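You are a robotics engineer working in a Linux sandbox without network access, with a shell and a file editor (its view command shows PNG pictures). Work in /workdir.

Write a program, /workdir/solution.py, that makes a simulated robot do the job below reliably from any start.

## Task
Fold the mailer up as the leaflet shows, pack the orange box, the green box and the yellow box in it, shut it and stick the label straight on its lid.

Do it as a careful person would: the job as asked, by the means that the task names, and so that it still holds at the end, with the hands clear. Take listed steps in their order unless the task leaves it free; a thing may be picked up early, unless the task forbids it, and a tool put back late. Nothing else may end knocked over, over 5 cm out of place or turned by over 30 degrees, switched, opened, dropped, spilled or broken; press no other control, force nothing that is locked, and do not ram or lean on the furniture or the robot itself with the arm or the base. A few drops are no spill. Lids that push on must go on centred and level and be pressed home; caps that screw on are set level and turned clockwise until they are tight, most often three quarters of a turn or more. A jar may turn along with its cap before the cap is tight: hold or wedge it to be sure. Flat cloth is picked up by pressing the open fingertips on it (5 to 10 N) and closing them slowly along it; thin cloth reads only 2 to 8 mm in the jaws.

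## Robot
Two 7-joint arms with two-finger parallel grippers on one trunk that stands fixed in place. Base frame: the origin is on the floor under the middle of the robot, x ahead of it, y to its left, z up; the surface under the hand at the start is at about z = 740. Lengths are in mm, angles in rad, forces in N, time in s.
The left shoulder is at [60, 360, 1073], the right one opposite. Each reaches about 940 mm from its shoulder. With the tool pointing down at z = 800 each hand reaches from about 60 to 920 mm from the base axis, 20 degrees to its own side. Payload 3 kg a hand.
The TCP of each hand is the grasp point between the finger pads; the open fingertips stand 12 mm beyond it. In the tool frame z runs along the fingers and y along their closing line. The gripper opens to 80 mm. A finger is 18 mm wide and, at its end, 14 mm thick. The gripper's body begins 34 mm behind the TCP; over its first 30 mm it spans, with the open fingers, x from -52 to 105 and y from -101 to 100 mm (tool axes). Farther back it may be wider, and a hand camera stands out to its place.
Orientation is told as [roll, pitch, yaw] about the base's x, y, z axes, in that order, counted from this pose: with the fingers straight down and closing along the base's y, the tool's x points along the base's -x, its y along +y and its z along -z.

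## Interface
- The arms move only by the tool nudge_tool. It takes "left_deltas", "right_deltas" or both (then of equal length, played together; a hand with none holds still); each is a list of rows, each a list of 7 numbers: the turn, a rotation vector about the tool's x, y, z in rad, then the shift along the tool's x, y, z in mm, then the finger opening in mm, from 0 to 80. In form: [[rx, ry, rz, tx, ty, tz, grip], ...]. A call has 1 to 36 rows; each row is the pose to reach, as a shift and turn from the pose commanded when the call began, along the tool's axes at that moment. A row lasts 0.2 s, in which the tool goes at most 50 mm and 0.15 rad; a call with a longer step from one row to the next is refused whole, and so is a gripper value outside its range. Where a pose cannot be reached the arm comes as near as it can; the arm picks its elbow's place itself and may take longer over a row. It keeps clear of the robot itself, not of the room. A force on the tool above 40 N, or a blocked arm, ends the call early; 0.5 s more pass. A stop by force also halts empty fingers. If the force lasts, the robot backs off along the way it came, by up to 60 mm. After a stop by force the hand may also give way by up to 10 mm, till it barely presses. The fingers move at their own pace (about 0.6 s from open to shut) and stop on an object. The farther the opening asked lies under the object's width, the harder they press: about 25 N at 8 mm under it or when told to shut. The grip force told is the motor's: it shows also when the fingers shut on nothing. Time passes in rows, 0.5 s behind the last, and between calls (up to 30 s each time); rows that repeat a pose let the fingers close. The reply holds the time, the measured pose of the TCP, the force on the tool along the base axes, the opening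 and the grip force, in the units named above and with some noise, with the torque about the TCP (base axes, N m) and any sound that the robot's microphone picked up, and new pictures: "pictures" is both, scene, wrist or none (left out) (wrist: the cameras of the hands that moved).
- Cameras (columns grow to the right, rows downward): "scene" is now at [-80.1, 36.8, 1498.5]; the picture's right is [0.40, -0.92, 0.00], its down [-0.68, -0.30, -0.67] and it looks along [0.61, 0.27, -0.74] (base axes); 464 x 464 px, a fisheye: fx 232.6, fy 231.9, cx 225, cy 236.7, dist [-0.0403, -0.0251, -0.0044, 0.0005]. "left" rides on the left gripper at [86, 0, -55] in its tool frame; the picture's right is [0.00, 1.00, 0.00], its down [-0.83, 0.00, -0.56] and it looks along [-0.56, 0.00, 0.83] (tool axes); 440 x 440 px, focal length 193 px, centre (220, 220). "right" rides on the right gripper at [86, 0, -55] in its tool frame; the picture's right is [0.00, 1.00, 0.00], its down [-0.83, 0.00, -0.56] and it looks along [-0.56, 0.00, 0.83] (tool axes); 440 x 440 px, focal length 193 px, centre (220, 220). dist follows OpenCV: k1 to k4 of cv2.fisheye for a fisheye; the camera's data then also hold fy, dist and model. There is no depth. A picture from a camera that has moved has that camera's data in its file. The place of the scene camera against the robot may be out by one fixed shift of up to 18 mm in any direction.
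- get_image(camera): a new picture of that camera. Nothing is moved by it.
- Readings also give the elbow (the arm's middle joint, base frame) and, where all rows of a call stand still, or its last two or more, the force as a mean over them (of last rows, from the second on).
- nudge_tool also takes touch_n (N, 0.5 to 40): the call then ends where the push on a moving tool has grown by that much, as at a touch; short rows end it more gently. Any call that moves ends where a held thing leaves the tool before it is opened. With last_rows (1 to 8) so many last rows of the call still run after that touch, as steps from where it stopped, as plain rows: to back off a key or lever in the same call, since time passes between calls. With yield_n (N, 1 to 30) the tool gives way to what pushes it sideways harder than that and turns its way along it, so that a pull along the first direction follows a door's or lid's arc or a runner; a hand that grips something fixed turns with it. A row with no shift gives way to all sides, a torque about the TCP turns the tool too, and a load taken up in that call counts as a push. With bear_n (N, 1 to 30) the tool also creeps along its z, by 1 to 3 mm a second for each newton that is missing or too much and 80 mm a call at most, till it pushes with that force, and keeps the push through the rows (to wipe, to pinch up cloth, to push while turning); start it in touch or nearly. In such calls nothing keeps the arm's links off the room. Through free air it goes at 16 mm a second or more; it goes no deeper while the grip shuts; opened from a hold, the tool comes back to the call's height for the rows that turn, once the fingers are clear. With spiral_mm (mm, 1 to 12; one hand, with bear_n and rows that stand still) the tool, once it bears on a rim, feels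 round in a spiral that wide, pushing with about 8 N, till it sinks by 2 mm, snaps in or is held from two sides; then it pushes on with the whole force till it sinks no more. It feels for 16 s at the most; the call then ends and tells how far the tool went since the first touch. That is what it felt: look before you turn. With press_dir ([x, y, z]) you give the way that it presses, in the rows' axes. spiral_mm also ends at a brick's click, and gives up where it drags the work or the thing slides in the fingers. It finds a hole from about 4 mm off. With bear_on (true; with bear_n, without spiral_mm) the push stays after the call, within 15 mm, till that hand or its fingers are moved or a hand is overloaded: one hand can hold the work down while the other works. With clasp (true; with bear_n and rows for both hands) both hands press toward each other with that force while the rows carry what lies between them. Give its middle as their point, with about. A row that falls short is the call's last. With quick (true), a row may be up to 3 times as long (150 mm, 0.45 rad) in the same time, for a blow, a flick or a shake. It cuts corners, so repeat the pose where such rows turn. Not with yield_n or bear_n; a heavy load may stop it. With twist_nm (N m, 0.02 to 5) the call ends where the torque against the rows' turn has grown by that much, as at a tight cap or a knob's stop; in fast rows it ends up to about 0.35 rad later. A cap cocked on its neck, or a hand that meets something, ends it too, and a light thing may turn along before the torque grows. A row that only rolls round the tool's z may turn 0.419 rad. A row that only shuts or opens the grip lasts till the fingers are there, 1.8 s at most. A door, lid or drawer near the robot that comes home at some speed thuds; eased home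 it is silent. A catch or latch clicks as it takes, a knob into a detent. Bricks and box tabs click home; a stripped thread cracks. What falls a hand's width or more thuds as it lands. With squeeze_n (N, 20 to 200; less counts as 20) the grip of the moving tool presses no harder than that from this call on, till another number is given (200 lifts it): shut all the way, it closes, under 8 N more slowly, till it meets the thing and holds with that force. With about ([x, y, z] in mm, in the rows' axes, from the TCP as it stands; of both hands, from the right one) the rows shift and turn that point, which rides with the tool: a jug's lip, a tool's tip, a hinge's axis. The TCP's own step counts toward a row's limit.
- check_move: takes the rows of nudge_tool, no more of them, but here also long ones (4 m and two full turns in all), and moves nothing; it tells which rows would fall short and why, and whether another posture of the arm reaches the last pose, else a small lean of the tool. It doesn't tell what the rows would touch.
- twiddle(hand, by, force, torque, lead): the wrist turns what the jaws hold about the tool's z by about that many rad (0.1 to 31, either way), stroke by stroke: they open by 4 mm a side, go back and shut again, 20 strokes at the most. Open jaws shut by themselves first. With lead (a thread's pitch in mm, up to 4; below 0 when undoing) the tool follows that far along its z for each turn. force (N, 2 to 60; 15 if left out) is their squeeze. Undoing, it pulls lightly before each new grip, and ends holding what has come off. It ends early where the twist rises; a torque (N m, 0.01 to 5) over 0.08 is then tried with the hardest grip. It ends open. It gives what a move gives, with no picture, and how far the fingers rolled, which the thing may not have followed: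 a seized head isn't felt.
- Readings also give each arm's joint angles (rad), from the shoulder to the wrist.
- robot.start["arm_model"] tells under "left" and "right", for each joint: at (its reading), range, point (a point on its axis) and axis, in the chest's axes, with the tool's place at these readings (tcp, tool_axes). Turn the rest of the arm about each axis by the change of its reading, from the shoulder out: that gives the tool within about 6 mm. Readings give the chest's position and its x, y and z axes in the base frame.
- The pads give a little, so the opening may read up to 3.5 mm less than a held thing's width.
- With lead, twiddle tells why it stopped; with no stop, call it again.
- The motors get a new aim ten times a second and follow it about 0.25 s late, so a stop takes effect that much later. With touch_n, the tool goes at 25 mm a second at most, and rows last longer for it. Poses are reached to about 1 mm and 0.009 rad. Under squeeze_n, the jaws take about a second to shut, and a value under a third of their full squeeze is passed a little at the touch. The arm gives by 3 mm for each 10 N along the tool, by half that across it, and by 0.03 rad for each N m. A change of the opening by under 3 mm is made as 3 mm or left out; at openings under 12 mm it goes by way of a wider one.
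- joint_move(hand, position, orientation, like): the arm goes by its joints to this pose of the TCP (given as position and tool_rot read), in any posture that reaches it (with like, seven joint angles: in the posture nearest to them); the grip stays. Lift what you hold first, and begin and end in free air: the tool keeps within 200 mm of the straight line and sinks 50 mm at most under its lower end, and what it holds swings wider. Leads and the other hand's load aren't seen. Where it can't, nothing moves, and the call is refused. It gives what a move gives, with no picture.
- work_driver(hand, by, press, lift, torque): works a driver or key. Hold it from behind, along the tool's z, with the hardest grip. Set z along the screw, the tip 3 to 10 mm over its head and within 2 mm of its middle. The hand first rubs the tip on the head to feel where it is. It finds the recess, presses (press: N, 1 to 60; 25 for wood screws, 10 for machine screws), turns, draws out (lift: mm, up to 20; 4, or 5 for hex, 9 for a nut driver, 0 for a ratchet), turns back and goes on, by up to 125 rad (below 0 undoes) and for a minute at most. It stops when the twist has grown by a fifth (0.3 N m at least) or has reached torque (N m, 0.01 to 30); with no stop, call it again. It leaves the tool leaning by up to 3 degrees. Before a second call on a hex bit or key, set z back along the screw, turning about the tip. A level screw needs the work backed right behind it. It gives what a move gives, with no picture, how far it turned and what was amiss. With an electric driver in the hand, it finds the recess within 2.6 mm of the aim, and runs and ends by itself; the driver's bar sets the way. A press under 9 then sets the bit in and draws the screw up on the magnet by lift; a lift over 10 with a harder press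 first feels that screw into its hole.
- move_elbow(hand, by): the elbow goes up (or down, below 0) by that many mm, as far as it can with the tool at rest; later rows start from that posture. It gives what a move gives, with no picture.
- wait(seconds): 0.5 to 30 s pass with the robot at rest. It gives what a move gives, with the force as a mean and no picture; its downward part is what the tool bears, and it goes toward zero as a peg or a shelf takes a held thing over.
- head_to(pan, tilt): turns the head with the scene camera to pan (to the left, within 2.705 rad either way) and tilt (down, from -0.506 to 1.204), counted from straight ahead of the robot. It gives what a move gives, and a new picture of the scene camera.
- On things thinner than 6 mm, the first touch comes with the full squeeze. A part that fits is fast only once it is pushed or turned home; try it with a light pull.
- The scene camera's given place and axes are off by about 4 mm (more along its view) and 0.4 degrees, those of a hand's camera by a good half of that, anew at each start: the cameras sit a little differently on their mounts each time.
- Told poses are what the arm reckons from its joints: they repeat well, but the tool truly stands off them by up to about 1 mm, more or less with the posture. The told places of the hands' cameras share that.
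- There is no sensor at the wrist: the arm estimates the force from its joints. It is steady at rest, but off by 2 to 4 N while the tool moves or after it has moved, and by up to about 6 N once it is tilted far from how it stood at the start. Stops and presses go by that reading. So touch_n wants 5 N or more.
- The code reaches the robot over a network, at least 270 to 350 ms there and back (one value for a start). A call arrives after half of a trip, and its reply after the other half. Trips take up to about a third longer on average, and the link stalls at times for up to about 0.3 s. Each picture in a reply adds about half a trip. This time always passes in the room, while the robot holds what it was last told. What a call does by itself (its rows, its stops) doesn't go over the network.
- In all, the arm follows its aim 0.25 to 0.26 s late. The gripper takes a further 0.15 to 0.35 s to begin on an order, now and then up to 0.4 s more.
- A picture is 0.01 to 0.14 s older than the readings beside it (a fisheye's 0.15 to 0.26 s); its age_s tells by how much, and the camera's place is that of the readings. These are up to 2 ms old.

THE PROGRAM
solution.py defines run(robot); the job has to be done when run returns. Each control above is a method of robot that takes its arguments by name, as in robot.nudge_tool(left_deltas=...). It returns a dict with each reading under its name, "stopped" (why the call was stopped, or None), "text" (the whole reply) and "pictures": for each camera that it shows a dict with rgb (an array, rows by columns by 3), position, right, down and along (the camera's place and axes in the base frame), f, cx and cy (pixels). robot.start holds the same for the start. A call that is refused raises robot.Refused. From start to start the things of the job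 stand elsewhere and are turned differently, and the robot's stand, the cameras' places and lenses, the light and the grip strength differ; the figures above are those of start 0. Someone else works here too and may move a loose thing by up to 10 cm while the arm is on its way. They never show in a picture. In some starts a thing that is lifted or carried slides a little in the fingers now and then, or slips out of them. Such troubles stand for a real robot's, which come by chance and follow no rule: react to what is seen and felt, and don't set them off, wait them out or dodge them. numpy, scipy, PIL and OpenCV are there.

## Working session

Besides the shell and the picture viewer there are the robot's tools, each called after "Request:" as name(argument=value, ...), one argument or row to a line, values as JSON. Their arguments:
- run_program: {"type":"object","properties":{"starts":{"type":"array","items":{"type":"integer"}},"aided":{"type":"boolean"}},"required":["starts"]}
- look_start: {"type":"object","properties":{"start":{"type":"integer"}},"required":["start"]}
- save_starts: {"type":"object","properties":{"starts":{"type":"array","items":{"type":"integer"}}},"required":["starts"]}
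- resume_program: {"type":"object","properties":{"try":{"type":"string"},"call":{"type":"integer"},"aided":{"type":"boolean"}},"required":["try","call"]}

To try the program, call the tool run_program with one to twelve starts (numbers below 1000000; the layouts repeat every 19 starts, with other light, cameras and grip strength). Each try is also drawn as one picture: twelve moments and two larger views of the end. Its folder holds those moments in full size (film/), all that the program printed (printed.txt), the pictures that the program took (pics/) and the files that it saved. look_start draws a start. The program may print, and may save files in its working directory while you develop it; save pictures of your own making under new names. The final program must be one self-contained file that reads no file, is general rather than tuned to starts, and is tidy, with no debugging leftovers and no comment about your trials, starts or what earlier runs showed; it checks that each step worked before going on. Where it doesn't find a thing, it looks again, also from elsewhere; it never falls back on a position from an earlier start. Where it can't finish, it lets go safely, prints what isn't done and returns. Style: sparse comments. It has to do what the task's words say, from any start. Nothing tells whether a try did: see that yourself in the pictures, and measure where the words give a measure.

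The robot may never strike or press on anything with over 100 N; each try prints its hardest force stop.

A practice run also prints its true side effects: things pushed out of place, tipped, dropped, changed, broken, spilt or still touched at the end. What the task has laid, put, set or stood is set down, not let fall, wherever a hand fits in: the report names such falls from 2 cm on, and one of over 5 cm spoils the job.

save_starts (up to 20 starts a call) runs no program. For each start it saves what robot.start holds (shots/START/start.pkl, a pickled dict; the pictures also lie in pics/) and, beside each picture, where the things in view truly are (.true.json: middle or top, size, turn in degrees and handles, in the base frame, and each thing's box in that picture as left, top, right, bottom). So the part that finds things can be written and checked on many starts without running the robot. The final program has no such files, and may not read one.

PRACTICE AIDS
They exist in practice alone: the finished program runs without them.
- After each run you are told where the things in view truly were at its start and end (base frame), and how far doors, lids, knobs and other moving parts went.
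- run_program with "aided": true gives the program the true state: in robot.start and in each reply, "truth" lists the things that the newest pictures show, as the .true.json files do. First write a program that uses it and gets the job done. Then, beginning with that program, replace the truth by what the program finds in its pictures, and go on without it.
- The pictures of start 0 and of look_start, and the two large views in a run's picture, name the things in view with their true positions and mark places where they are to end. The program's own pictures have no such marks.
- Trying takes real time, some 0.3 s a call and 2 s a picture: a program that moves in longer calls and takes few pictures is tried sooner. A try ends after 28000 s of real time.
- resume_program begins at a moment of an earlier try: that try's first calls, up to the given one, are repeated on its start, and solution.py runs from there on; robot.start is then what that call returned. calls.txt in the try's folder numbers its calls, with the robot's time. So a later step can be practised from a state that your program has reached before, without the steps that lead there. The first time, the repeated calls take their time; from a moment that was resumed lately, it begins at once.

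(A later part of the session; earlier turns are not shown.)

```bash
cd /workdir && ls && cat t1.py && cat lib0.py
```

```text
exp.py
exp_a.py
kin.py
last.sh
lay.py
lib0.py
lv.sh
mk.sh
mock.py
mont.py
ovl.py
pics
runs
sdf.py
shots
solution.py
start0
summ.py
summ2.py
t.sh
t1.py
t2.py
v
vis.py
def run(robot):
    b = Bot(robot)
    setup(b, (510, 66), 0.9, dict(F=89, B=88, rW=-4, lW=-4, lO=90, lT=80, lI=100, rO=90, rT=80, rI=100, lFE=90, lBE=90, rFE=90, rBE=90), left=((-10, 92, 92), hand(180, 90, 40), 0), right=((-25, -95, 44), hand(), 0))
    b.go(right=[(None, None, 36)] * 3 + [P(b, (-25, -95, 110), hand(), 36)], step=20); untop(b, 1)
    park(b); pack(b); park(b)
    top(b, 1, -20); crease(b, -1); untop(b, 1, -20); retruth(b)
    top(b, -1, -30); crease(b, 1); untop(b, -1, -30); park(b)
    tuck(b)
import numpy as np, cv2, pickle
from scipy.spatial.transform import Rotation as Rot
np.set_printoptions(precision=1, suppress=True, linewidth=200)
R0 = np.diag([-1.0, 1.0, -1.0])
def rot(axis, deg):
    a = {'x': [1, 0, 0], 'y': [0, 1, 0], 'z': [0, 0, 1]}[axis] if isinstance(axis, str) else axis
    a = np.array(a, float)
    return Rot.from_rotvec(a / np.linalg.norm(a) * np.radians(deg)).as_matrix()
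def L(*a):
    with open('log.txt', 'a') as f: print(*a, file=f)
def split(R):
    z = R[:, 2]; a = np.cross([0, 0, -1.], z); s = np.linalg.norm(a)
    lean = a * np.arctan2(s, -z[2]) / max(s, 1e-12)
    T = Rot.from_rotvec(-lean).as_matrix() @ R @ R0.T
    return np.r_[lean[:2], np.arctan2(T[1, 0], T[0, 0])]
def join(v): return Rot.from_rotvec([v[0], v[1], 0]).as_matrix() @ Rot.from_rotvec([0, 0, v[2]]).as_matrix() @ R0
class Bot:
    def __init__(s, robot):
        s.mock = getattr(robot, 'is_mock', False) is True; s.r = robot; s.last = robot.start; s.cmd = {}; s.grip = {}
        for h in ('left', 'right'):
            s.cmd[h] = s.pose(h); s.grip[h] = min(80.0, s.last[h + '_width'])
    def pose(s, h):
        return np.array(s.last[h + '_position'], float), Rot.from_euler('xyz', s.last[h + '_tool_rot']).as_matrix() @ R0
    def show(s, hs=('left', 'right')):
        f = lambda v: ','.join(f'{x:.0f}' for x in v); g = lambda v: ','.join(f'{x:.1f}' for x in v)
        L(f"t={s.last['clock']:.0f}", *[f"{h[0]}({f(s.loc(s.pose(h)[0]))}) e({g(s.M.T @ (s.pose(h)[0] - s.cmd[h][0]))}) F({f(s.M.T @ np.array(s.last[h + '_ft_force']))}) w{s.last[h + '_width']:.0f}" for h in hs], (s.last['stopped'] or '')[:70], [l[:200] for l in s.last['text'].split('\n') if not l.startswith(('clock','left_','right_','chest','head','left joints','right joints','stopped','truth'))] or '')
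    def expect(s, snap=None, **ang):
        if getattr(s.r, 'is_mock', False) is True:
            s.r.O, s.r.M = s.O, s.M; s.r.ang.update(ang)
            if snap: s.r.snap(snap)
    M = np.eye(3); O = np.zeros(3); dense = None
    def loc(s, p): return s.M.T @ (np.array(p) - s.O)
    def W(s, x, y, z): return s.O + s.M @ np.array([x, y, z], float)
    def go(s, step=40, turn=0.13, log=True, **kw):
        paths = {h: kw.pop(h) for h in ('left', 'right') if h in kw}
        n = len(next(iter(paths.values())))
        rows = {h: [] for h in paths}
        cur = {h: (*s.cmd[h], s.grip[h]) for h in paths}
        for i in range(n):
            tgt = {}
            k = 1
            for h in paths:
                w = paths[h][i]
                p = cur[h][0] if w[0] is None else np.array(w[0], float)
                R = cur[h][1] if w[1] is None else w[1]
                g = cur[h][2] if len(w) < 3 or w[2] is None else w[2]
                rv = split(R) - split(cur[h][1])
                k = max(k, int(np.ceil(np.linalg.norm(p - cur[h][0]) / step)), int(np.ceil(np.linalg.norm(rv) * 1.1 / turn)))
                tgt[h] = (p, R, g, rv)
            for h in paths:
                p, R, g, rv = tgt[h]
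                for j in range(1, k + 1):
                    rows[h].append((cur[h][0] + (p - cur[h][0]) * j / k, join(split(cur[h][1]) + rv * j / k), g))
                cur[h] = (p, R, g)
        N = len(next(iter(rows.values())))
        pics = kw.pop('pictures', s.dense)
        for a in range(0, N, 36):
            args = dict(kw)
            for h in paths:
                p0, Rc = s.cmd[h]
                args[h + '_deltas'] = [[*map(float, Rot.from_matrix(Rc.T @ R).as_rotvec()), *map(float, Rc.T @ (p - p0)), float(g)] for p, R, g in rows[h][a:a + 36]]
            if pics and a + 36 >= N: args['pictures'] = pics
            s.last = s.r.nudge_tool(**args)
            for h in paths:
                p, R, g = rows[h][a:a + 36][-1]
                s.cmd[h] = (p, R); s.grip[h] = g
                if s.last['stopped'] or 'out of reach' in s.last['text'] or 'bear_n' in kw or 'yield_n' in kw or np.linalg.norm(s.pose(h)[0] - p) > 16:
                    s.cmd[h] = s.pose(h)
            if log: s.show()
            if 'pictures' in args and not s.mock: angles(s.last)
            if s.last['stopped'] and 'passed its limit' in s.last['stopped']: raise RuntimeError(s.last['stopped'])
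            if s.last['stopped']: break
        return s.last
Ct = np.array([[0,1,0],[-0.8277,0,-0.5612],[-0.5612,0,0.8277]]).T
def campose(c, look, right=None):
    look = np.array(look, float); look /= np.linalg.norm(look)
    if right is None:
        right = np.cross([0,0,1], look)
    right = np.array(right, float); right -= look*(right@look); right /= np.linalg.norm(right)
    down = np.cross(look, right)
    R = np.array([right, down, look]).T @ Ct.T
    return np.array(c) - R @ np.array([86,0,-55.]), R
SHORT = {'front wall': 'F', 'back wall': 'B', 'lid': 'lid', 'tuck flap': 'tuck', **{f'{a} {k}': a[0] + v for a in ('left', 'right') for k, v in {'front ear': 'FE', 'back ear': 'BE', 'outer wall': 'O', 'wall top': 'T', 'inner wall': 'I', 'lid wing': 'W'}.items()}}
def angles(r, tag=''):
    out = {}
    for t in r.get('truth') or []:
        if 'now' in t: out[SHORT.get(t['name'][7:], t['name'])] = t['now']
        elif t['name'] == 'mailer': out['M'] = (t['centre'], t['yaw'], t['tilt'])
    L('   ', tag, *[f'{k}={v}' for k, v in sorted(out.items()) if k == 'M' or abs(v) > 1.4])
    return out
def truth_frame(b):
    T = {t['name'][7:]: t for t in b.r.start['truth']}
    ref = {'left inner wall': (0, 214.2), 'right inner wall': (0, -214.2), 'left back ear': (96.5, 122.9), 'right back ear': (96.5, -122.9), 'left front ear': (-96.5, 122.9), 'right front ear': (-96.5, -122.9),
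           'left outer wall': (0, 135), 'right outer wall': (0, -135), 'left wall top': (0, 174.9), 'right wall top': (0, -174.9), 'lid': (194.4, 0), 'back wall': (98, 0), 'front wall': (-98, 0), '': (0, 0), 'left lid wing': (194.5, 114.6), 'right lid wing': (194.5, -114.6)}
    names = [t['name'] for t in b.r.start['truth']]
    K = [k for k in ref if ('mailer ' + k).strip() in names]
    A = np.array([complex(*ref[k]) for k in K]); B = np.array([complex(*[t for t in b.r.start['truth'] if t['name'] == ('mailer ' + k).strip()][0]['centre'][:2]) for k in K])
    z = np.sum((B - B.mean()) * np.conj(A - A.mean())); z /= abs(z); o = B.mean() - z * A.mean()
    b.M = rot('z', np.degrees(np.angle(z))); b.O = np.array([o.real, o.imag, 740.])
    return b.M

def hand(cam=180, lean=0, tilt=0):
    a = np.radians(lean)
    return rot([-np.sin(a), np.cos(a), 0], tilt) @ rot('z', cam - 180) @ R0
def corners(R, g=0):
    return np.array([[sx * 9, sy * (g / 2 + t), 12] for sx in (-1, 1) for sy in (-1, 1) for t in (0, 14)]) @ R.T
def S(d): return np.sin(np.radians(d))
def C(d): return np.cos(np.radians(d))
def P(b, p, R, g=None): return (b.W(*p), b.M @ R, g)
def low(R, g, x, y, z):
    c = corners(R, g); k = c[:, 2] < c[:, 2].min() + 0.5
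    return np.array([x, y, z]) - c[k].mean(0)
def peek(b, tag='', cam='scene'):
    r = b.r.get_image(camera=cam); return angles(r, tag)
def retruth(b):
    r = b.r.get_image(camera='scene')
    if getattr(b.r, 'is_mock', False) is True: return
    T = {t['name']: t for t in r['truth']}
    if 'mailer' not in T: L('no mailer in truth', list(T)); return
    m = T['mailer']; yaw = (m['yaw'] + 180) % 180 - 90
    K = {'mailer left outer wall': (0, 98.5), 'mailer right outer wall': (0, -98.5), 'mailer back wall': (61.5, 0), 'mailer front wall': (-61.5, 0)}
    A = [0j] + [complex(*v) for k, v in K.items() if k in T]; B = [complex(*m['centre'][:2])] + [complex(*T[k]['pivot'][:2]) for k in K if k in T]
    A, B = np.array(A), np.array(B)
    z = np.sum((B - B.mean()) * np.conj(A - A.mean())) + 1e4 * np.exp(1j * np.radians(yaw)); z /= abs(z); o = B.mean() - z * A.mean()
    b.M = rot('z', np.degrees(np.angle(z))); b.O = np.array([o.real, o.imag, 740.])
    L('frame', b.O, round(np.degrees(np.angle(z)), 1)); angles(r)
def touch(R, g, pt, n, soft=1.0):
    n = np.array(n, float); c = corners(R, g); d = -c @ n; w = np.exp((d - d.max()) / soft); m = w @ c / w.sum()
    return np.array(pt, float) - m + n * (d.max() + m @ n)
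```

```bash
cd /workdir && cat exp.py
```

```text
HN = {1: 'left', -1: 'right'}
def press(b, h, x, y, R, g=80, depth=10):
    b.go(**{h: [P(b, low(R, g, x, y, 7), R, g)]})
    b.go(**{h: [P(b, low(R, g, x, y, 3 - depth), R, g)]}, step=1.6)
def cage(b, x, y):
    s = 1 if np.arctan2(b.M[1, 0], b.M[0, 0]) > 0 else -1
    def at(gap, z): return {HN[k]: P(b, (k * s * (77 + gap), k * (160 + gap), z + 12), hand(-90 * k), 0) for k in (1, -1)}
    def go(*poses, **kw): b.go(**{h: [p[h] for p in poses] for h in HN.values()}, **kw)
    go(at(8, 120), at(8, 8)); go(at(8, 0.5), at(0.3, 0.5), step=2.5); b.expect('cage')
    O0, a0 = b.O.copy(), np.degrees(np.arctan2(b.M[1, 0], b.M[0, 0])); O1 = np.array([x, y, 740.])
    n = int(max(np.linalg.norm(O1 - O0) / 8, abs(a0) / 2)) + 1; path = []
    for t in np.arange(1, n + 1) / n:
        b.O, b.M = O0 + t * (O1 - O0), rot('z', a0 * (1 - t)); path.append(at(0.3, 0.5))
    b.expect(); go(*path, at(0.3, 0.5), at(0.3, 0.5), at(3, 0.5), at(5, 10), at(5, 100))
def front(b):
    H, U = 'right', 'left'
    RH = hand(180, 0, 40); Y = 60; YH = -45; XH = 33; R = hand(180, 180, 20)
    def at(x, z): return P(b, np.array([x, Y, z]) - R @ [-9, 0, 12], R, 0)
    b.go(**{H: [P(b, low(RH, 80, XH, YH, 80), RH, 80)], U: [at(-150, 100)]})
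    b.go(**{H: [P(b, low(RH, 80, XH, YH, 7), RH, 80)], U: [at(-145, -13)]})
    b.go(**{H: [P(b, low(RH, 80, XH, YH, -4), RH, 80), P(b, low(RH, 80, XH - 3, YH, -8), RH, 80)], U: [at(-131, -13)] * 2}, step=1.6)
    def tip(th):
        r = np.interp(th, [0, 25, 50, 70, 90], [70.5, 70.5, 71, 71, 60])
        e = np.array([-61.5 - r * C(th) - 1.5 * S(th), Y, 1.5 + r * S(th) - 1.5 * C(th)]) + R[:, 2] * np.interp(th, [0, 70, 90], [13, 13, 0])
        return at(e[0], e[2])
    b.expect(F=150)
    b.go(**{U: [tip(t) for t in [*range(0, 140, 5), *range(140, 157, 2)]]}); b.expect('F'); peek(b, 'F', U)
    b.r.wait(seconds=8)
    b.go(**{U: [tip(t) for t in range(150, 69, -10)] + [at(-105, 80), at(-105, 150)]})
    b.expect(F=86); peek(b, 'rel', U)
    b.go(**{H: [P(b, low(RH, 80, XH, YH, 100), RH, 80)]})
def edge(b, k, x, y0, ln, th, d, dz=0, cam=-1):
    R = hand(90 * k * cam, 90 * k, np.interp(th, [8, 50], [0, 20]))
    return P(b, np.array([x, k * (y0 + (ln - d) * C(th) + 1.5 * S(th)), 1.5 + (ln - d) * S(th) - 1.5 * C(th) + dz]) - R @ [-9 * cam, 0, 12], R, 0)
def wing(b, bite=4.0):
    def at(k, th, d, dz=0): return edge(b, k, 205, 87.5, 62.5, th, d, dz)
    def both(*poses, **kw): b.go(**{HN[k]: [at(k, *p) for p in poses] for k in (1, -1)}, **kw)
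    both((0, -8, 130), (0, -8, 8)); both((0, -8, 0), (0, bite, 0), (0, bite, 0), step=2.5); b.expect('clasp')
    b.go(right=[at(-1, t, np.interp(t, [30, 70], [bite, 2])) for t in range(3, 61, 3)]); peek(b, 'clasp', 'right')
    b.go(right=[at(-1, t, -4, -3) for t in range(54, 15, -8)] + [at(-1, 20, -15, 0), at(-1, 20, -15, 100)], left=[at(1, 0, 2, 0), at(1, 0, 0, 0)] + [at(1, 0, -2, 0)] * 3 + [at(1, 0, -10, 2), at(1, 0, -10, 130)]); b.expect(rW=27)
def behind(b, th, az, tilt, y, rad, dz=0):
    R = hand(az + 180, az, tilt); n = np.array([S(th), 0, -C(th)])
    p = touch(R, 0, np.array([61.5 + rad * C(th), y, 1.5 + rad * S(th)]) + 1.5 * n, n, 3)
    p[2] = max(p[2], 0.8 - corners(R)[:, 2].min()) + dz
    return P(b, p, R, 0)
def back(b):
    R = hand(90, -90, 50)
    def at(th, y=-103, dz=0): return P(b, np.array([75.5 + 121 * C(th) - 12 * S(th), y, 2.3 + 121 * S(th) + 12 * C(th) + dz]) - R @ [9, 0, 12], R, 0)
    RH = hand(); XH = -28; YH = 20
    b.go(left=[P(b, (XH, YH, 160), RH, 80)], right=[at(0, -165, 80)])
    b.go(left=[P(b, (XH, YH, 19), RH, 80)], right=[at(0, -152, 2)])
    b.go(left=[P(b, (XH, YH, 6), RH, 80)], right=[at(0, -134)], step=1.8)
    b.go(right=[at(0, -130, 10), at(0, -120, 30), at(4)], step=5, pictures='wrist'); b.expect('hook', rW=45)
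    b.go(right=[at(t) for t in range(8, 113, 4)]); b.expect('B95', B=100, lid=0); peek(b, 'B100', 'right')
    b.go(right=[at(t) for t in range(104, 23, -8)] + [at(24, -190)]); b.expect(B=31, rW=34)
def back2(b):
    K = np.array([[18, -80, 60, -76, 118], [30, -78, 65, -76, 108], [45, -75, 70, -76, 100], [60, -72, 72, -76, 95], [105, -70, 72, -76, 95], [125, -62, 62, -76, 88], [150, -58, 55, -76, 85]])
    def at(th, dy=0):
        az, tilt, y, rad = [np.interp(th, K[:, 0], c) for c in K.T[1:]]
        return behind(b, th, az, tilt, y + dy, rad)
    RH = hand(90, 90, 20); XH = -28; YH = 20
    b.go(left=[P(b, (XH, YH, 30), hand(), 80), P(b, (XH, YH, 130), hand(), 80), P(b, (XH, 195, 150), hand(), 80), P(b, (0, 195, 150), RH, 80)])
    press(b, 'left', 0, 190, RH)
    b.go(right=[at(18, -110), at(18)]); b.expect('in')
    b.go(right=[at(t) for t in [*range(20, 125, 4), *range(127, 149, 3)]]); b.expect('B148', B=145)
    b.r.wait(seconds=8); peek(b, 'B', 'right')
    b.go(right=[at(t) for t in range(140, 55, -8)] + [at(56, -140)]); b.expect(B=82, rW=32, lBE=-7, rBE=-7)
    R = hand(90, -90, 70)
    def tip(x, y, z): return P(b, np.array([x, y, z]) - R @ [0, 0, 12], R, 0)
    b.go(right=[tip(100, -220, 140), tip(0, -200, 140), tip(0, -118, 140), tip(78, -118, 135)], step=20); peek(b, 'back', 'left')
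    b.go(right=[tip(30, -125, 135), tip(0, -220, 140)]); b.expect(B=72); peek(b, 'parked', 'left')
def hold(b, k):
    RH = hand(90 * k, 90 * k, 20)
    b.go(**{HN[k]: [P(b, (0, 250 * k, 150), RH, 80)]}); press(b, HN[k], 0, 190 * k, RH)
def unhold(b, k):
    RH = hand(90 * k, 90 * k, 20)
    b.go(**{HN[k]: [P(b, (0, 200 * k, 60), RH, 80), P(b, (0, 270 * k, 150), RH, 80)]})
def ears(b, k):
    h = HN[k]; n = h[0]
    def at(x, y, z, g, tilt=50):
        R = hand(-90 * k, 90 * k, tilt)
        return P(b, np.array([x, k * y, z]) - R @ [9, 0, 12], R, g)
    go = lambda *p, **kw: b.go(**{h: list(p)}, **kw)
    b.dense = 'wrist'
    go(at(20, 220, 90, 80), at(48, 175, 20, 80), at(48, 134, 20, 80), step=20); b.expect('e0')
    go(at(20, 134, 20, 80), step=8); go(at(0, 132, 20, 80), step=8); b.expect('e1', **{n + 'BE': 35})
    go(at(0, 118, 20, 56), step=8); go(at(0, 99, 20, 44), step=8); b.expect('e2', **{n + 'BE': 90})
    go(at(0, 185, 20, 44), at(-125, 185, 20, 0), at(-125, 134, 20, 0), step=20); b.expect('e3', **{n + 'BE': 48})
    go(at(-70, 136, 20, 0), at(-50, 130, 20, 0), at(-36, 116, 20, 0), at(-32, 99, 20, 0), step=8); b.expect('e4', **{n + 'FE': 85})
    go(at(-32, 160, 20, 0), at(2, 160, 20, 48), at(2, 150, 20, 48), step=20); b.expect(**{n + 'FE': 45})
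    go(at(2, 120, 20, 48), at(2, 95, 20, 40), step=8); b.expect('e5', **{n + 'FE': 90, n + 'BE': 90})
    go(at(2, 76, 20, 40), at(2, 76, 20, 76), at(2, 76, 20, 76), step=5); b.expect('e6', **{n + 'FE': 148, n + 'BE': 148})
    b.r.wait(seconds=3)
    go(at(7, 76, 20, 76), step=2)
    b.r.wait(seconds=3)
    go(at(0, 130, 30, 50), at(0, 200, 80, 50), step=15); b.expect(**{n + 'FE': 82, n + 'BE': 82})
    b.dense = None
def upright(b):
    R = hand(-90, 90, 60)
    def tip(x, y, z): return P(b, np.array([x, y, z]) - R @ [0, 0, 12], R, 0)
    b.go(left=[tip(-110, 170, 70), tip(-110, 80, 55), tip(-78, 80, 55), tip(-75, 80, 55), tip(-95, 80, 55), tip(-95, 200, 90)], step=15); b.expect(F=87)
    b.go(left=[tip(150, 200, 135), tip(150, 135, 135), tip(100, 135, 135), tip(66, 135, 135), tip(120, 135, 135), tip(120, 230, 135)], step=15); b.expect(B=85); peek(b, 'up', 'scene')
def roll(b, k, X):
    h = HN[k]; n = h[0]
    go = lambda *p, **kw: b.go(**{h: list(p)}, **kw)
    def at(th, d, dz=0): return edge(b, k, 0, 176, 72, th, d, dz, cam=1)
    go(at(0, -8, 130), at(0, -8, 8)); go(at(0, -8, 0.4), at(0, 2, 0.4), step=1.5); go(at(0, 6, 0.4), at(0, 6, 0.4), step=1.2); b.expect('bite')
    b.dense = 'wrist'
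    go(*[at(t, np.interp(t, [20, 60], [6, 3])) for t in range(3, 61, 3)]); b.expect('60', **{n + 'T': 30, n + 'I': 30})
    def tip(y, z, tilt, g, cam, x):
        R = hand(180 - k * (180 - cam), 90 * k, tilt); c = corners(R, g); w = np.exp(-k * c[:, 1] / 1.5)
        return P(b, np.array([x, k * y, z]) - w @ c / w.sum() * [0, 1, 1], R, g)
    def at(O, chi, rho, tilt, g, cam=180, x=X):
        D = O + chi
        return tip(98.5 + 73 * C(O) + 6.8 * C(O + chi / 2) + rho * C(D) + 1.5 * S(D), 1.5 + 73 * S(O) + 6.8 * S(O + chi / 2) + rho * S(D) - 1.5 * C(D), tilt, g, cam, x)
    def ex(O, chi): b.expect(f'{O},{chi}', **{n + 'O': O, n + 'T': chi / 2, n + 'I': chi / 2, n + 'FE': 90, n + 'BE': 90})
    go(at(3, 80, 50, 20, 0, 90, 0), at(12, 82, 45, 20, 0, 100, X / 3), at(22, 82, 45, 22, 0, 140, X * 2 / 3), at(32, 82, 45, 28, 0), step=6); ex(32, 82)
    go(at(40, 82, 45, 35, 70), at(50, 82, 45, 42, 70), at(60, 84, 45, 44, 70), step=6); ex(60, 84)
    go(at(72, 86, 45, 38, 70), at(72, 86, 45, 38, 42), at(80, 88, 45, 30, 42), at(88, 90, 45, 22, 42), step=6); ex(88, 90)
    def straddle(z, tilt, g, gap=1):
        R = hand(180, 90 * k, tilt)
        return P(b, np.array([X, k * (100 + gap), z]) - R @ [0, k * g / 2, 12], R, g)
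    go(straddle(50, 10, 42), straddle(35, 0, 42), step=4); ex(90, 135)
    go(*[straddle(35, 0, g) for g in (36, 30, 24)], step=3); ex(90, 160)
    b.dense = None
def latch(b, k, X):
    h = HN[k]; n = h[0]
    go = lambda *p, **kw: b.go(**{h: list(p)}, pictures='wrist', **kw)
    def at(z, g, tilt=0):
        R = hand(180, -90 * k, tilt)
        return P(b, np.array([X, k * 95, z - 20]) + R @ [0, 0, 14], R, g)
    go(*[at(82, 0)] * 4, step=2); b.expect(**{n + 'T': 88, n + 'I': 92})
    for i in range(4):
        if b.last[h + '_width'] < 12: break
        go(*[at(82, 0, 6)] * 3, *[at(82, 0, -4)] * 3, at(82, 0, 0), turn=0.05)
    go(at(70, 0), step=1.6)
    for i in range(20):
        if 'click' in b.last['text'] or (b.mock and i): break
        z = max(b.loc(b.pose(h)[0])[2] + 34 - 10.3, 65)
        go(*[at(z, 0, 8)] * 3, *[at(z, 0, -3)] * 2, turn=0.05)
    go(at(76, 0, 0), step=2, turn=0.05)
    b.cmd[h] = b.pose(h)
    b.go(**{h: [(None, None, 36)] * 3 + [at(140, 36)]}, step=20)
def walls(b):
    roll(b, 1, -5); latch(b, 1, -5); unhold(b, -1)
def top(b, k, x=-10):
    R = hand(180, 90 * k, 40); h = HN[k]
    b.go(**{h: [P(b, low(R, 0, x, 95 * k, 130), R, 0), P(b, low(R, 0, x, 95 * k, 81), R, 0)]}); b.go(**{h: [P(b, low(R, 0, x, 95 * k, 67), R, 0)]}, step=1.6)
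def untop(b, k, x=-10):
    R = hand(180, 90 * k, 40)
    b.go(**{HN[k]: [P(b, low(R, 0, x, 95 * k, 90), R, 0), P(b, (x, 260 * k, 200), R, 0)]})
def flatten(b):
    R = hand(90, -90, 70)
    def tip(x, y, z): return P(b, np.array([x, y, z]) - R @ [0, 0, 12], R, 0)
    b.go(right=[tip(0, -220, 140), tip(0, -120, 138)]); b.go(right=[tip(88, -120, 138)] + [tip(88, -120, 138)] * 5, step=12, pictures='scene'); b.expect(rW=-8)
    b.go(right=[tip(30, -125, 138), tip(20, -230, 140)], pictures='wrist')
def walls2(b):
    R = hand(180, 90, 40)
    b.go(left=[P(b, low(R, 0, -10, 95, 130), R, 0)], right=[P(b, (0, -260, 160), hand(90, -90, 50), 0)]); retruth(b)
    top(b, 1); flatten(b); b.go(right=[P(b, (0, -290, 170), hand(180), 0)])
    roll(b, -1, -25); latch(b, -1, -25); untop(b, 1)
def pack(b):
    T = {t['name']: t for t in b.r.get_image(camera='right')['truth']} if not b.mock else {t['name']: t for t in b.r.start['truth']}
    for name, ln, w, y, tilt, pitch in (('orange box', 78, 46, -41, 16, 10), ('yellow box', 56, 36, 46, 16, 10), ('green box', 64, 42, 4, 0, 22)):
        for hover in (90, 45, 22):
            t = T[name]; c = np.array([*t['centre'][:2], 756.]); a = (t['yaw'] + 180) % 180 - 180
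            G = hand(a, a, pitch); u = np.array([C(a), S(a), 0]); v = np.array([-S(a), C(a), 0]); off = ln / 2 - 14
            p = c + off * u - 12 * G[:, 2] + [0, 0, -1]
            r = b.go(right=[(p + [0, 0, hover], G, w + 14)], step=30, pictures='wrist'); T.update({t['name']: t for t in r['truth']}); L(hover, T[name]['centre'])
        body = np.array([c + i * u * ln / 2 + j * v * w / 2 + [0, 0, 8 * k] for i in (-1, 1) for j in (-1, 1) for k in (-1, 1)])
        body = (body - p) @ G
        b.go(right=[(p, G, w + 14)], step=5)
        b.go(right=[(None, None, 0)] * 4 + [(p + [0, 0, 125], G, 0)], step=25)
        R = hand(180, -90 * np.sign(y), tilt); x = -off + 2
        palm = 77.5 - (90.2 - abs(y) + 34 * S(tilt)) * np.tan(np.radians(tilt)) - 34 * C(tilt)
        z = max(palm, 4 - (body @ R.T)[:, 2].min(), 6 - corners(R, w + 8)[:, 2].min())
        L(name, 'z', round(z, 1), 'palm', round(palm, 1), 'drop', round(z + (body @ R.T)[:, 2].mean() - 11, 1), 'low', round(z + (body @ R.T)[:, 2].min() - 3, 1))
        b.go(right=[P(b, (-25, -200, 135), hand(180), 0), P(b, (x, y * 0.7, 130), R, 0), P(b, (x, y * 0.8, z + 25), R, 0)], step=30)
        b.go(right=[P(b, (x, y, z), R, 0)], step=4, pictures='wrist')
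        b.go(right=[(None, None, w + 7)] * 4 + [P(b, (x, y * 0.8, z + 25), R), P(b, (x, y * 0.7, 130), R), P(b, (-25, -200, 135), hand(180))], step=30)
def crease(b, k, top_deg=155):
    h = HN[k]; n = h[0]; R = hand(-90 * k, 90 * k, 80); xh = 66
    go = lambda *p, **kw: b.go(**{h: list(p)}, pictures='both', **kw)
    def tip(x, y, g): return P(b, np.array([x + g / 2, k * y, 145]) - R @ [0, 0, 12], R, g)
    def at(W, g=None):
        d = np.interp(W, [0, 90, 150], [48, 46, 42]); x = xh - d * S(W) + 1.5 * C(W) + np.interp(W, [80, 100], [14, 0])
        return tip(x, 87.5 + d * C(W) + 1.5 * S(W), g or xh + 2 - x)
    go(tip(xh + 40, 220, 60), tip(xh + 40, 135, 60), step=25)
    go(*[at(t, 60) for t in range(0, 61, 10)]); b.expect('w60', **{n + 'W': 60})
    go(*[at(t, 60) for t in range(70, 111, 10)]); b.expect('w110', **{n + 'W': 110})
    go(*[at(t) for t in range(115, top_deg + 1, 5)], step=4); b.expect('w155', **{n + 'W': top_deg})
    b.r.wait(seconds=4)
    x = xh - 42
    go(*[at(t) for t in range(top_deg - 10, 114, -10)], tip(x, 85, 60), tip(x, 130, 60), tip(x, 220, 60), step=15); b.expect(**{n + 'W': 92})
def tuck(b):
    R = hand(-90)
    go = lambda *p, **kw: b.go(right=list(p), pictures='scene', **kw)
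    def at(x, z, g): return P(b, (x, 0, z - 34), R, g)
    go(P(b, (0, -200, 300), R, 80), at(70, 330, 80), at(70, 290, 80)); b.expect('t0')
    go(at(70, 275, 30), at(20, 270, 30), step=10); b.expect('t1', lid=12)
    go(at(20, 251, 30), step=3)
    go(at(20, 251, 80), at(20, 251, 80), at(22, 240, 80), step=3); b.expect('t2', lid=-4, tuck=40)
    go(at(40, 215, 80), step=5)
    go(at(52, 197, 80), step=5); b.expect('t3', lid=-10, tuck=98)
    go(at(55, 250, 80), at(55, 310, 80), step=10); b.expect('t4', lid=-3, tuck=52)
def park(b):
    b.go(left=[P(b, (0, 300, 260), hand())], right=[P(b, (0, -300, 260), hand())]); retruth(b)
def setup(b, O, yaw, ang, loaded=(), **poses):
    b.O = np.array([*O, 740.]); b.M = rot('z', yaw)
    if b.mock:
        b.expect(**ang); b.r.check = False; b.go(**{h: [P(b, *p)] for h, p in poses.items()}); b.r.check = True
    for h in loaded: b.cmd[h] = P(b, *poses[h])[:2]
    for h, p in poses.items(): b.grip[h] = p[2]
def run(robot):
    b = Bot(robot); RH = hand(90, 90, 20)
    setup(b, (501.5, 66.3), 0, dict(F=84, lFE=-26, rFE=-26, B=72, rW=32, lBE=-7, rBE=-7), ['left'], left=(low(RH, 80, 0, 190, -7), RH, 80), right=((0, -231, 145), hand(90, -90, 70), 0))
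    ears(b, -1); unhold(b, 1)
    b.go(right=[P(b, (0, -270, 160), hand(90, -90, 30))], left=[P(b, (0, 290, 170), hand(-90, 90, 30))]); retruth(b)
    hold(b, -1); ears(b, 1); upright(b); retruth(b); walls(b); walls2(b)
    park(b)
```

```bash
cd /workdir && tail -3 runs/050_start0/calls.txt && cat t.sh lv.sh last.sh
```

```text
120 383.3 s nudge_tool
121 385.5 s nudge_tool
122 387.4 s nudge_tool
#!/bin/bash
cd /workdir; (cat lib0.py; sed '/^def run/,$d' exp.py; cat ${1:-t1.py}) > solution.py; python3 -c "import ast;ast.parse(open('solution.py').read())"
#!/bin/bash
d=${1:-$(./last.sh)}
cut -c1-220 $d/log.txt | awk '/^t=/{p=$0;next}{if(p)print p;p="";print}END{if(p)print p}'
#!/bin/bash
ls -d /workdir/runs/* | sort -V | tail -${1:-1} | head -1
```

Request:
resume_program(
  try="050_start0",
  call=122,
  aided=true,
)

```text
start 0: the program crashed; ended at 407 s after 10 calls; force stops 1, the hardest at 40 N; side effects: sk board is still touched; sk contacts is still touched; picture: runs/051_start0/film.png
truly, at the start (base frame, mm): mailer middle [523.0, 65.0, 741.0], turned -95.0 degrees; orange box middle [584.0, -273.0, 756.0], turned -84.0 degrees; mailer inside top [527.0, 64.0, 743.0], turned -95.0 degrees; green box middle [668.0, -269.0, 756.0], turned -91.0 degrees; yellow box middle [752.0, -264.0, 756.0], turned -85.0 degrees; label middle [661.0, 444.0, 815.0], turned -91.0 degrees; mailer left back ear middle [629.0, 179.0, 741.0], turned to 0.0 degrees (shut 90.0, open 0.0); mailer left outer wall middle [534.0, 199.0, 741.0], turned to 0.0 degrees (shut 90.0, open 0.0); mailer left wall top middle [537.0, 239.0, 741.0], turned to 0.0 degrees (shut 90.0, open 0.0); mailer left inner wall middle [540.0, 278.0, 741.0], turned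 to 0.0 degrees (shut 90.0, open 0.0); mailer left lid wing middle [726.0, 163.0, 741.0], turned to 0.0 degrees (shut 90.0, open 0.0); mailer right inner wall middle [506.0, -149.0, 741.0], turned to 0.0 degrees (shut 90.0, open 0.0); mailer back wall middle [621.0, 57.0, 741.0], turned to -0.0 degrees (shut 90.0, open 0.0); service kit board middle [669.0, -268.0, 744.0], turned -87.0 degrees; mailer left front ear middle [437.0, 195.0, 741.0], turned to -0.0 degrees (shut 90.0, open 0.0); mailer right wall top middle [509.0, -110.0, 741.0], turned to 0.0 degrees (shut 90.0, open 0.0)
truly, at the end (base frame, mm): mailer middle [510.0, 66.0, 741.0], turned -89.0 degrees; orange box middle [607.0, -291.0, 756.0], turned -83.0 degrees; mailer inside top [514.0, 66.0, 743.0], turned -89.0 degrees; green box middle [668.0, -269.0, 756.0], turned -91.0 degrees; yellow box middle [752.0, -264.0, 756.0], turned -85.0 degrees; label middle [661.0, 444.0, 815.0], turned -91.0 degrees; service kit board middle [669.0, -268.0, 744.0], turned -87.0 degrees; mailer left lid wing middle [573.0, 182.0, 874.0], turned to -3.8 degrees (shut 90.0, open 0.0); mailer left wall top middle [507.0, 161.0, 815.0], turned to 78.7 degrees (shut 90.0, open 0.0); mailer left outer wall middle [507.0, 165.0, 778.0], turned to 89.7 degrees (shut 90.0, open 0.0); label feeder middle [687.0, 444.0, 777.0], turned -91.0 degrees; mailer right lid wing middle [579.0, -47.0, 874.0], turned to -4.1 degrees (shut 90.0, open 0.0); mailer left inner wall middle [508.0, 158.0, 780.0], turned to 100.6 degrees (shut 90.0, open 0.0); mailer left front ear middle [473.0, 160.0, 777.0], turned to 89.6 degrees (shut 90.0, open 0.0); mailer right outer wall middle [512.0, -32.0, 778.0], turned to 89.7 degrees (shut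 90.0, open 0.0); mailer tuck flap middle [577.0, 68.0, 967.0], turned to -0.9 degrees (shut 90.0, open 0.0)
truly, parts that move: mailer left back ear turns from 90 (shut) to 0 (open) degrees: 0 at the start, 0 to 0 on the way, 0 at the end; mailer left outer wall turns from 90 (shut) to 0 (open) degrees: 0 at the start, 0 to 90.3 on the way, 89.7 at the end; mailer left wall top turns from 90 (shut) to 0 (open) degrees: 0 at the start, 0 to 79.1 on the way, 78.7 at the end; mailer left inner wall turns from 90 (shut) to 0 (open) degrees: 0 at the start, 0 to 100.7 on the way, 100.6 at the end; mailer left lid wing turns from 90 (shut) to 0 (open) degrees: 0 at the start, -3.8 to 0 on the way, -3.8 at the end; mailer right inner wall turns from 90 (shut) to 0 (open) degrees: 0 at the start, 0 to 124.3 on the way, 96.4 at the end; mailer back wall turns from 90 (shut) to 0 (open) degrees: -0 at the start, -0 to 89.2 on the way, 89.2 at the end; mailer left front ear turns from 90 (shut) to 0 (open) degrees: -0 at the start, -0 to 90 on the way, 89.6 at the end
Traceback (most recent call last):
  File "solution.py", line 347, in run
    park(b); pack(b); park(b)
             ~~~~^^^
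  File "solution.py", line 302, in pack
    b.go(right=[(None, None, 0)] * 4 + [(p + [0, 0, 125], G, 0)], step=25)
    ~~~~^^^^^^^^^^^^^^^^^^^^^^^^^^^^^^^^^^^^^^^^^^^^^^^^^^^^^^^^^^^^^^^^^^
  File "solution.py", line 71, in go
    if s.last['stopped'] and 'passed its limit' in s.last['stopped']: raise RuntimeError(s.last['stopped'])
                                                                      ^^^^^^^^^^^^^^^^^^^^^^^^^^^^^^^^^^^^^
RuntimeError: stopped in row 1 (right hand): the force on the tool passed its limit at 40 N (the readings are from after the stop); the commanded pose is now the measured one
```

```bash
cd /workdir && cat runs/051_start0/log.txt | cut -c1-260; ls runs/051_start0/pics runs/051_start0/film
```

```text
t=391 l(-10,92,92) e(0.0,0.0,0.0) F(3,1,19) w0 r(-26,-97,102) e(-0.6,-1.7,-7.7) F(-0,-1,0) w36  
t=393 l(-12,259,193) e(-1.6,-0.6,-7.3) F(3,-0,-2) w0 r(-25,-97,102) e(-0.2,-1.7,-8.4) F(-0,-1,0) w36  
t=395 l(-1,300,253) e(-1.2,-0.2,-7.4) F(-0,-1,-0) w0 r(-3,-304,250) e(-3.4,-3.7,-10.2) F(-0,-0,-0) w36  
frame [509.7  66.  740. ] 1.3
     M=([510.0, 66.0, 741.0], -89.0, 0) lI=100.6 lO=89.7 lT=78.7 lW=-3.8 rI=96.4 rO=89.7 rT=83.0 rW=-4.1
t=400 l(1,300,253) e(-1.2,0.1,-7.4) F(0,-1,-0) w0 r(64,-370,106) e(-4.6,-2.6,-10.5) F(-0,1,2) w60  
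     M=([510.0, 66.0, 741.0], -89.0, 0) lI=100.6 lO=89.7 lT=78.7 lW=-3.8 rI=96.4 rO=89.7 rT=83.0 rW=-4.1
90 [584.0, -273.0, 756.0]
t=402 l(1,300,253) e(-1.3,0.1,-7.4) F(-0,-1,-0) w0 r(65,-370,62) e(-4.1,-2.3,-10.3) F(1,-1,1) w60  
     M=([510.0, 66.0, 741.0], -89.0, 0) lFE=89.6 lI=100.6 lO=89.7 lT=78.7 lW=-3.8 rI=96.4 rO=89.7 rW=-4.1
45 [609.0, -291.0, 756.0]
t=403 l(1,300,253) e(-1.4,0.1,-7.3) F(-1,-1,-0) w0 r(91,-389,38) e(-4.6,-2.6,-10.8) F(-1,-0,0) w60  
     M=([510.0, 66.0, 741.0], -89.0, 0) lFE=89.6 lI=100.6 lO=89.7 lT=78.7 lW=-3.8 rO=89.7 rW=-4.1
22 [609.0, -291.0, 756.0]
t=405 l(1,300,253) e(-1.5,0.2,-7.3) F(-0,-1,-1) w0 r(91,-388,22) e(-4.0,-2.2,-5.0) F(-4,1,14) w60  
t=407 l(1,300,253) e(-1.2,-0.0,-7.4) F(-1,-1,-0) w0 r(93,-388,22) e(0.0,0.0,0.0) F(-1,-1,1) w46 stopped in row 1 (right hand): the force on the tool passed its limit  ['stops so far: 1, the hardest at 40 N']
runs/051_start0/film:
00_363s.png
01_363s.png
02_383s.png
03_383s.png
04_383s.png
05_383s.png
06_396s.png
07_396s.png
08_396s.png
09_396s.png
10_407s.png
11_407s.png

runs/051_start0/pics:
165_right.json
165_right.png
169_scene.json
169_scene.png
170_right.json
170_right.png
171_right.json
171_right.png
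172_right.json
172_right.png
173_right.json
173_right.png
```

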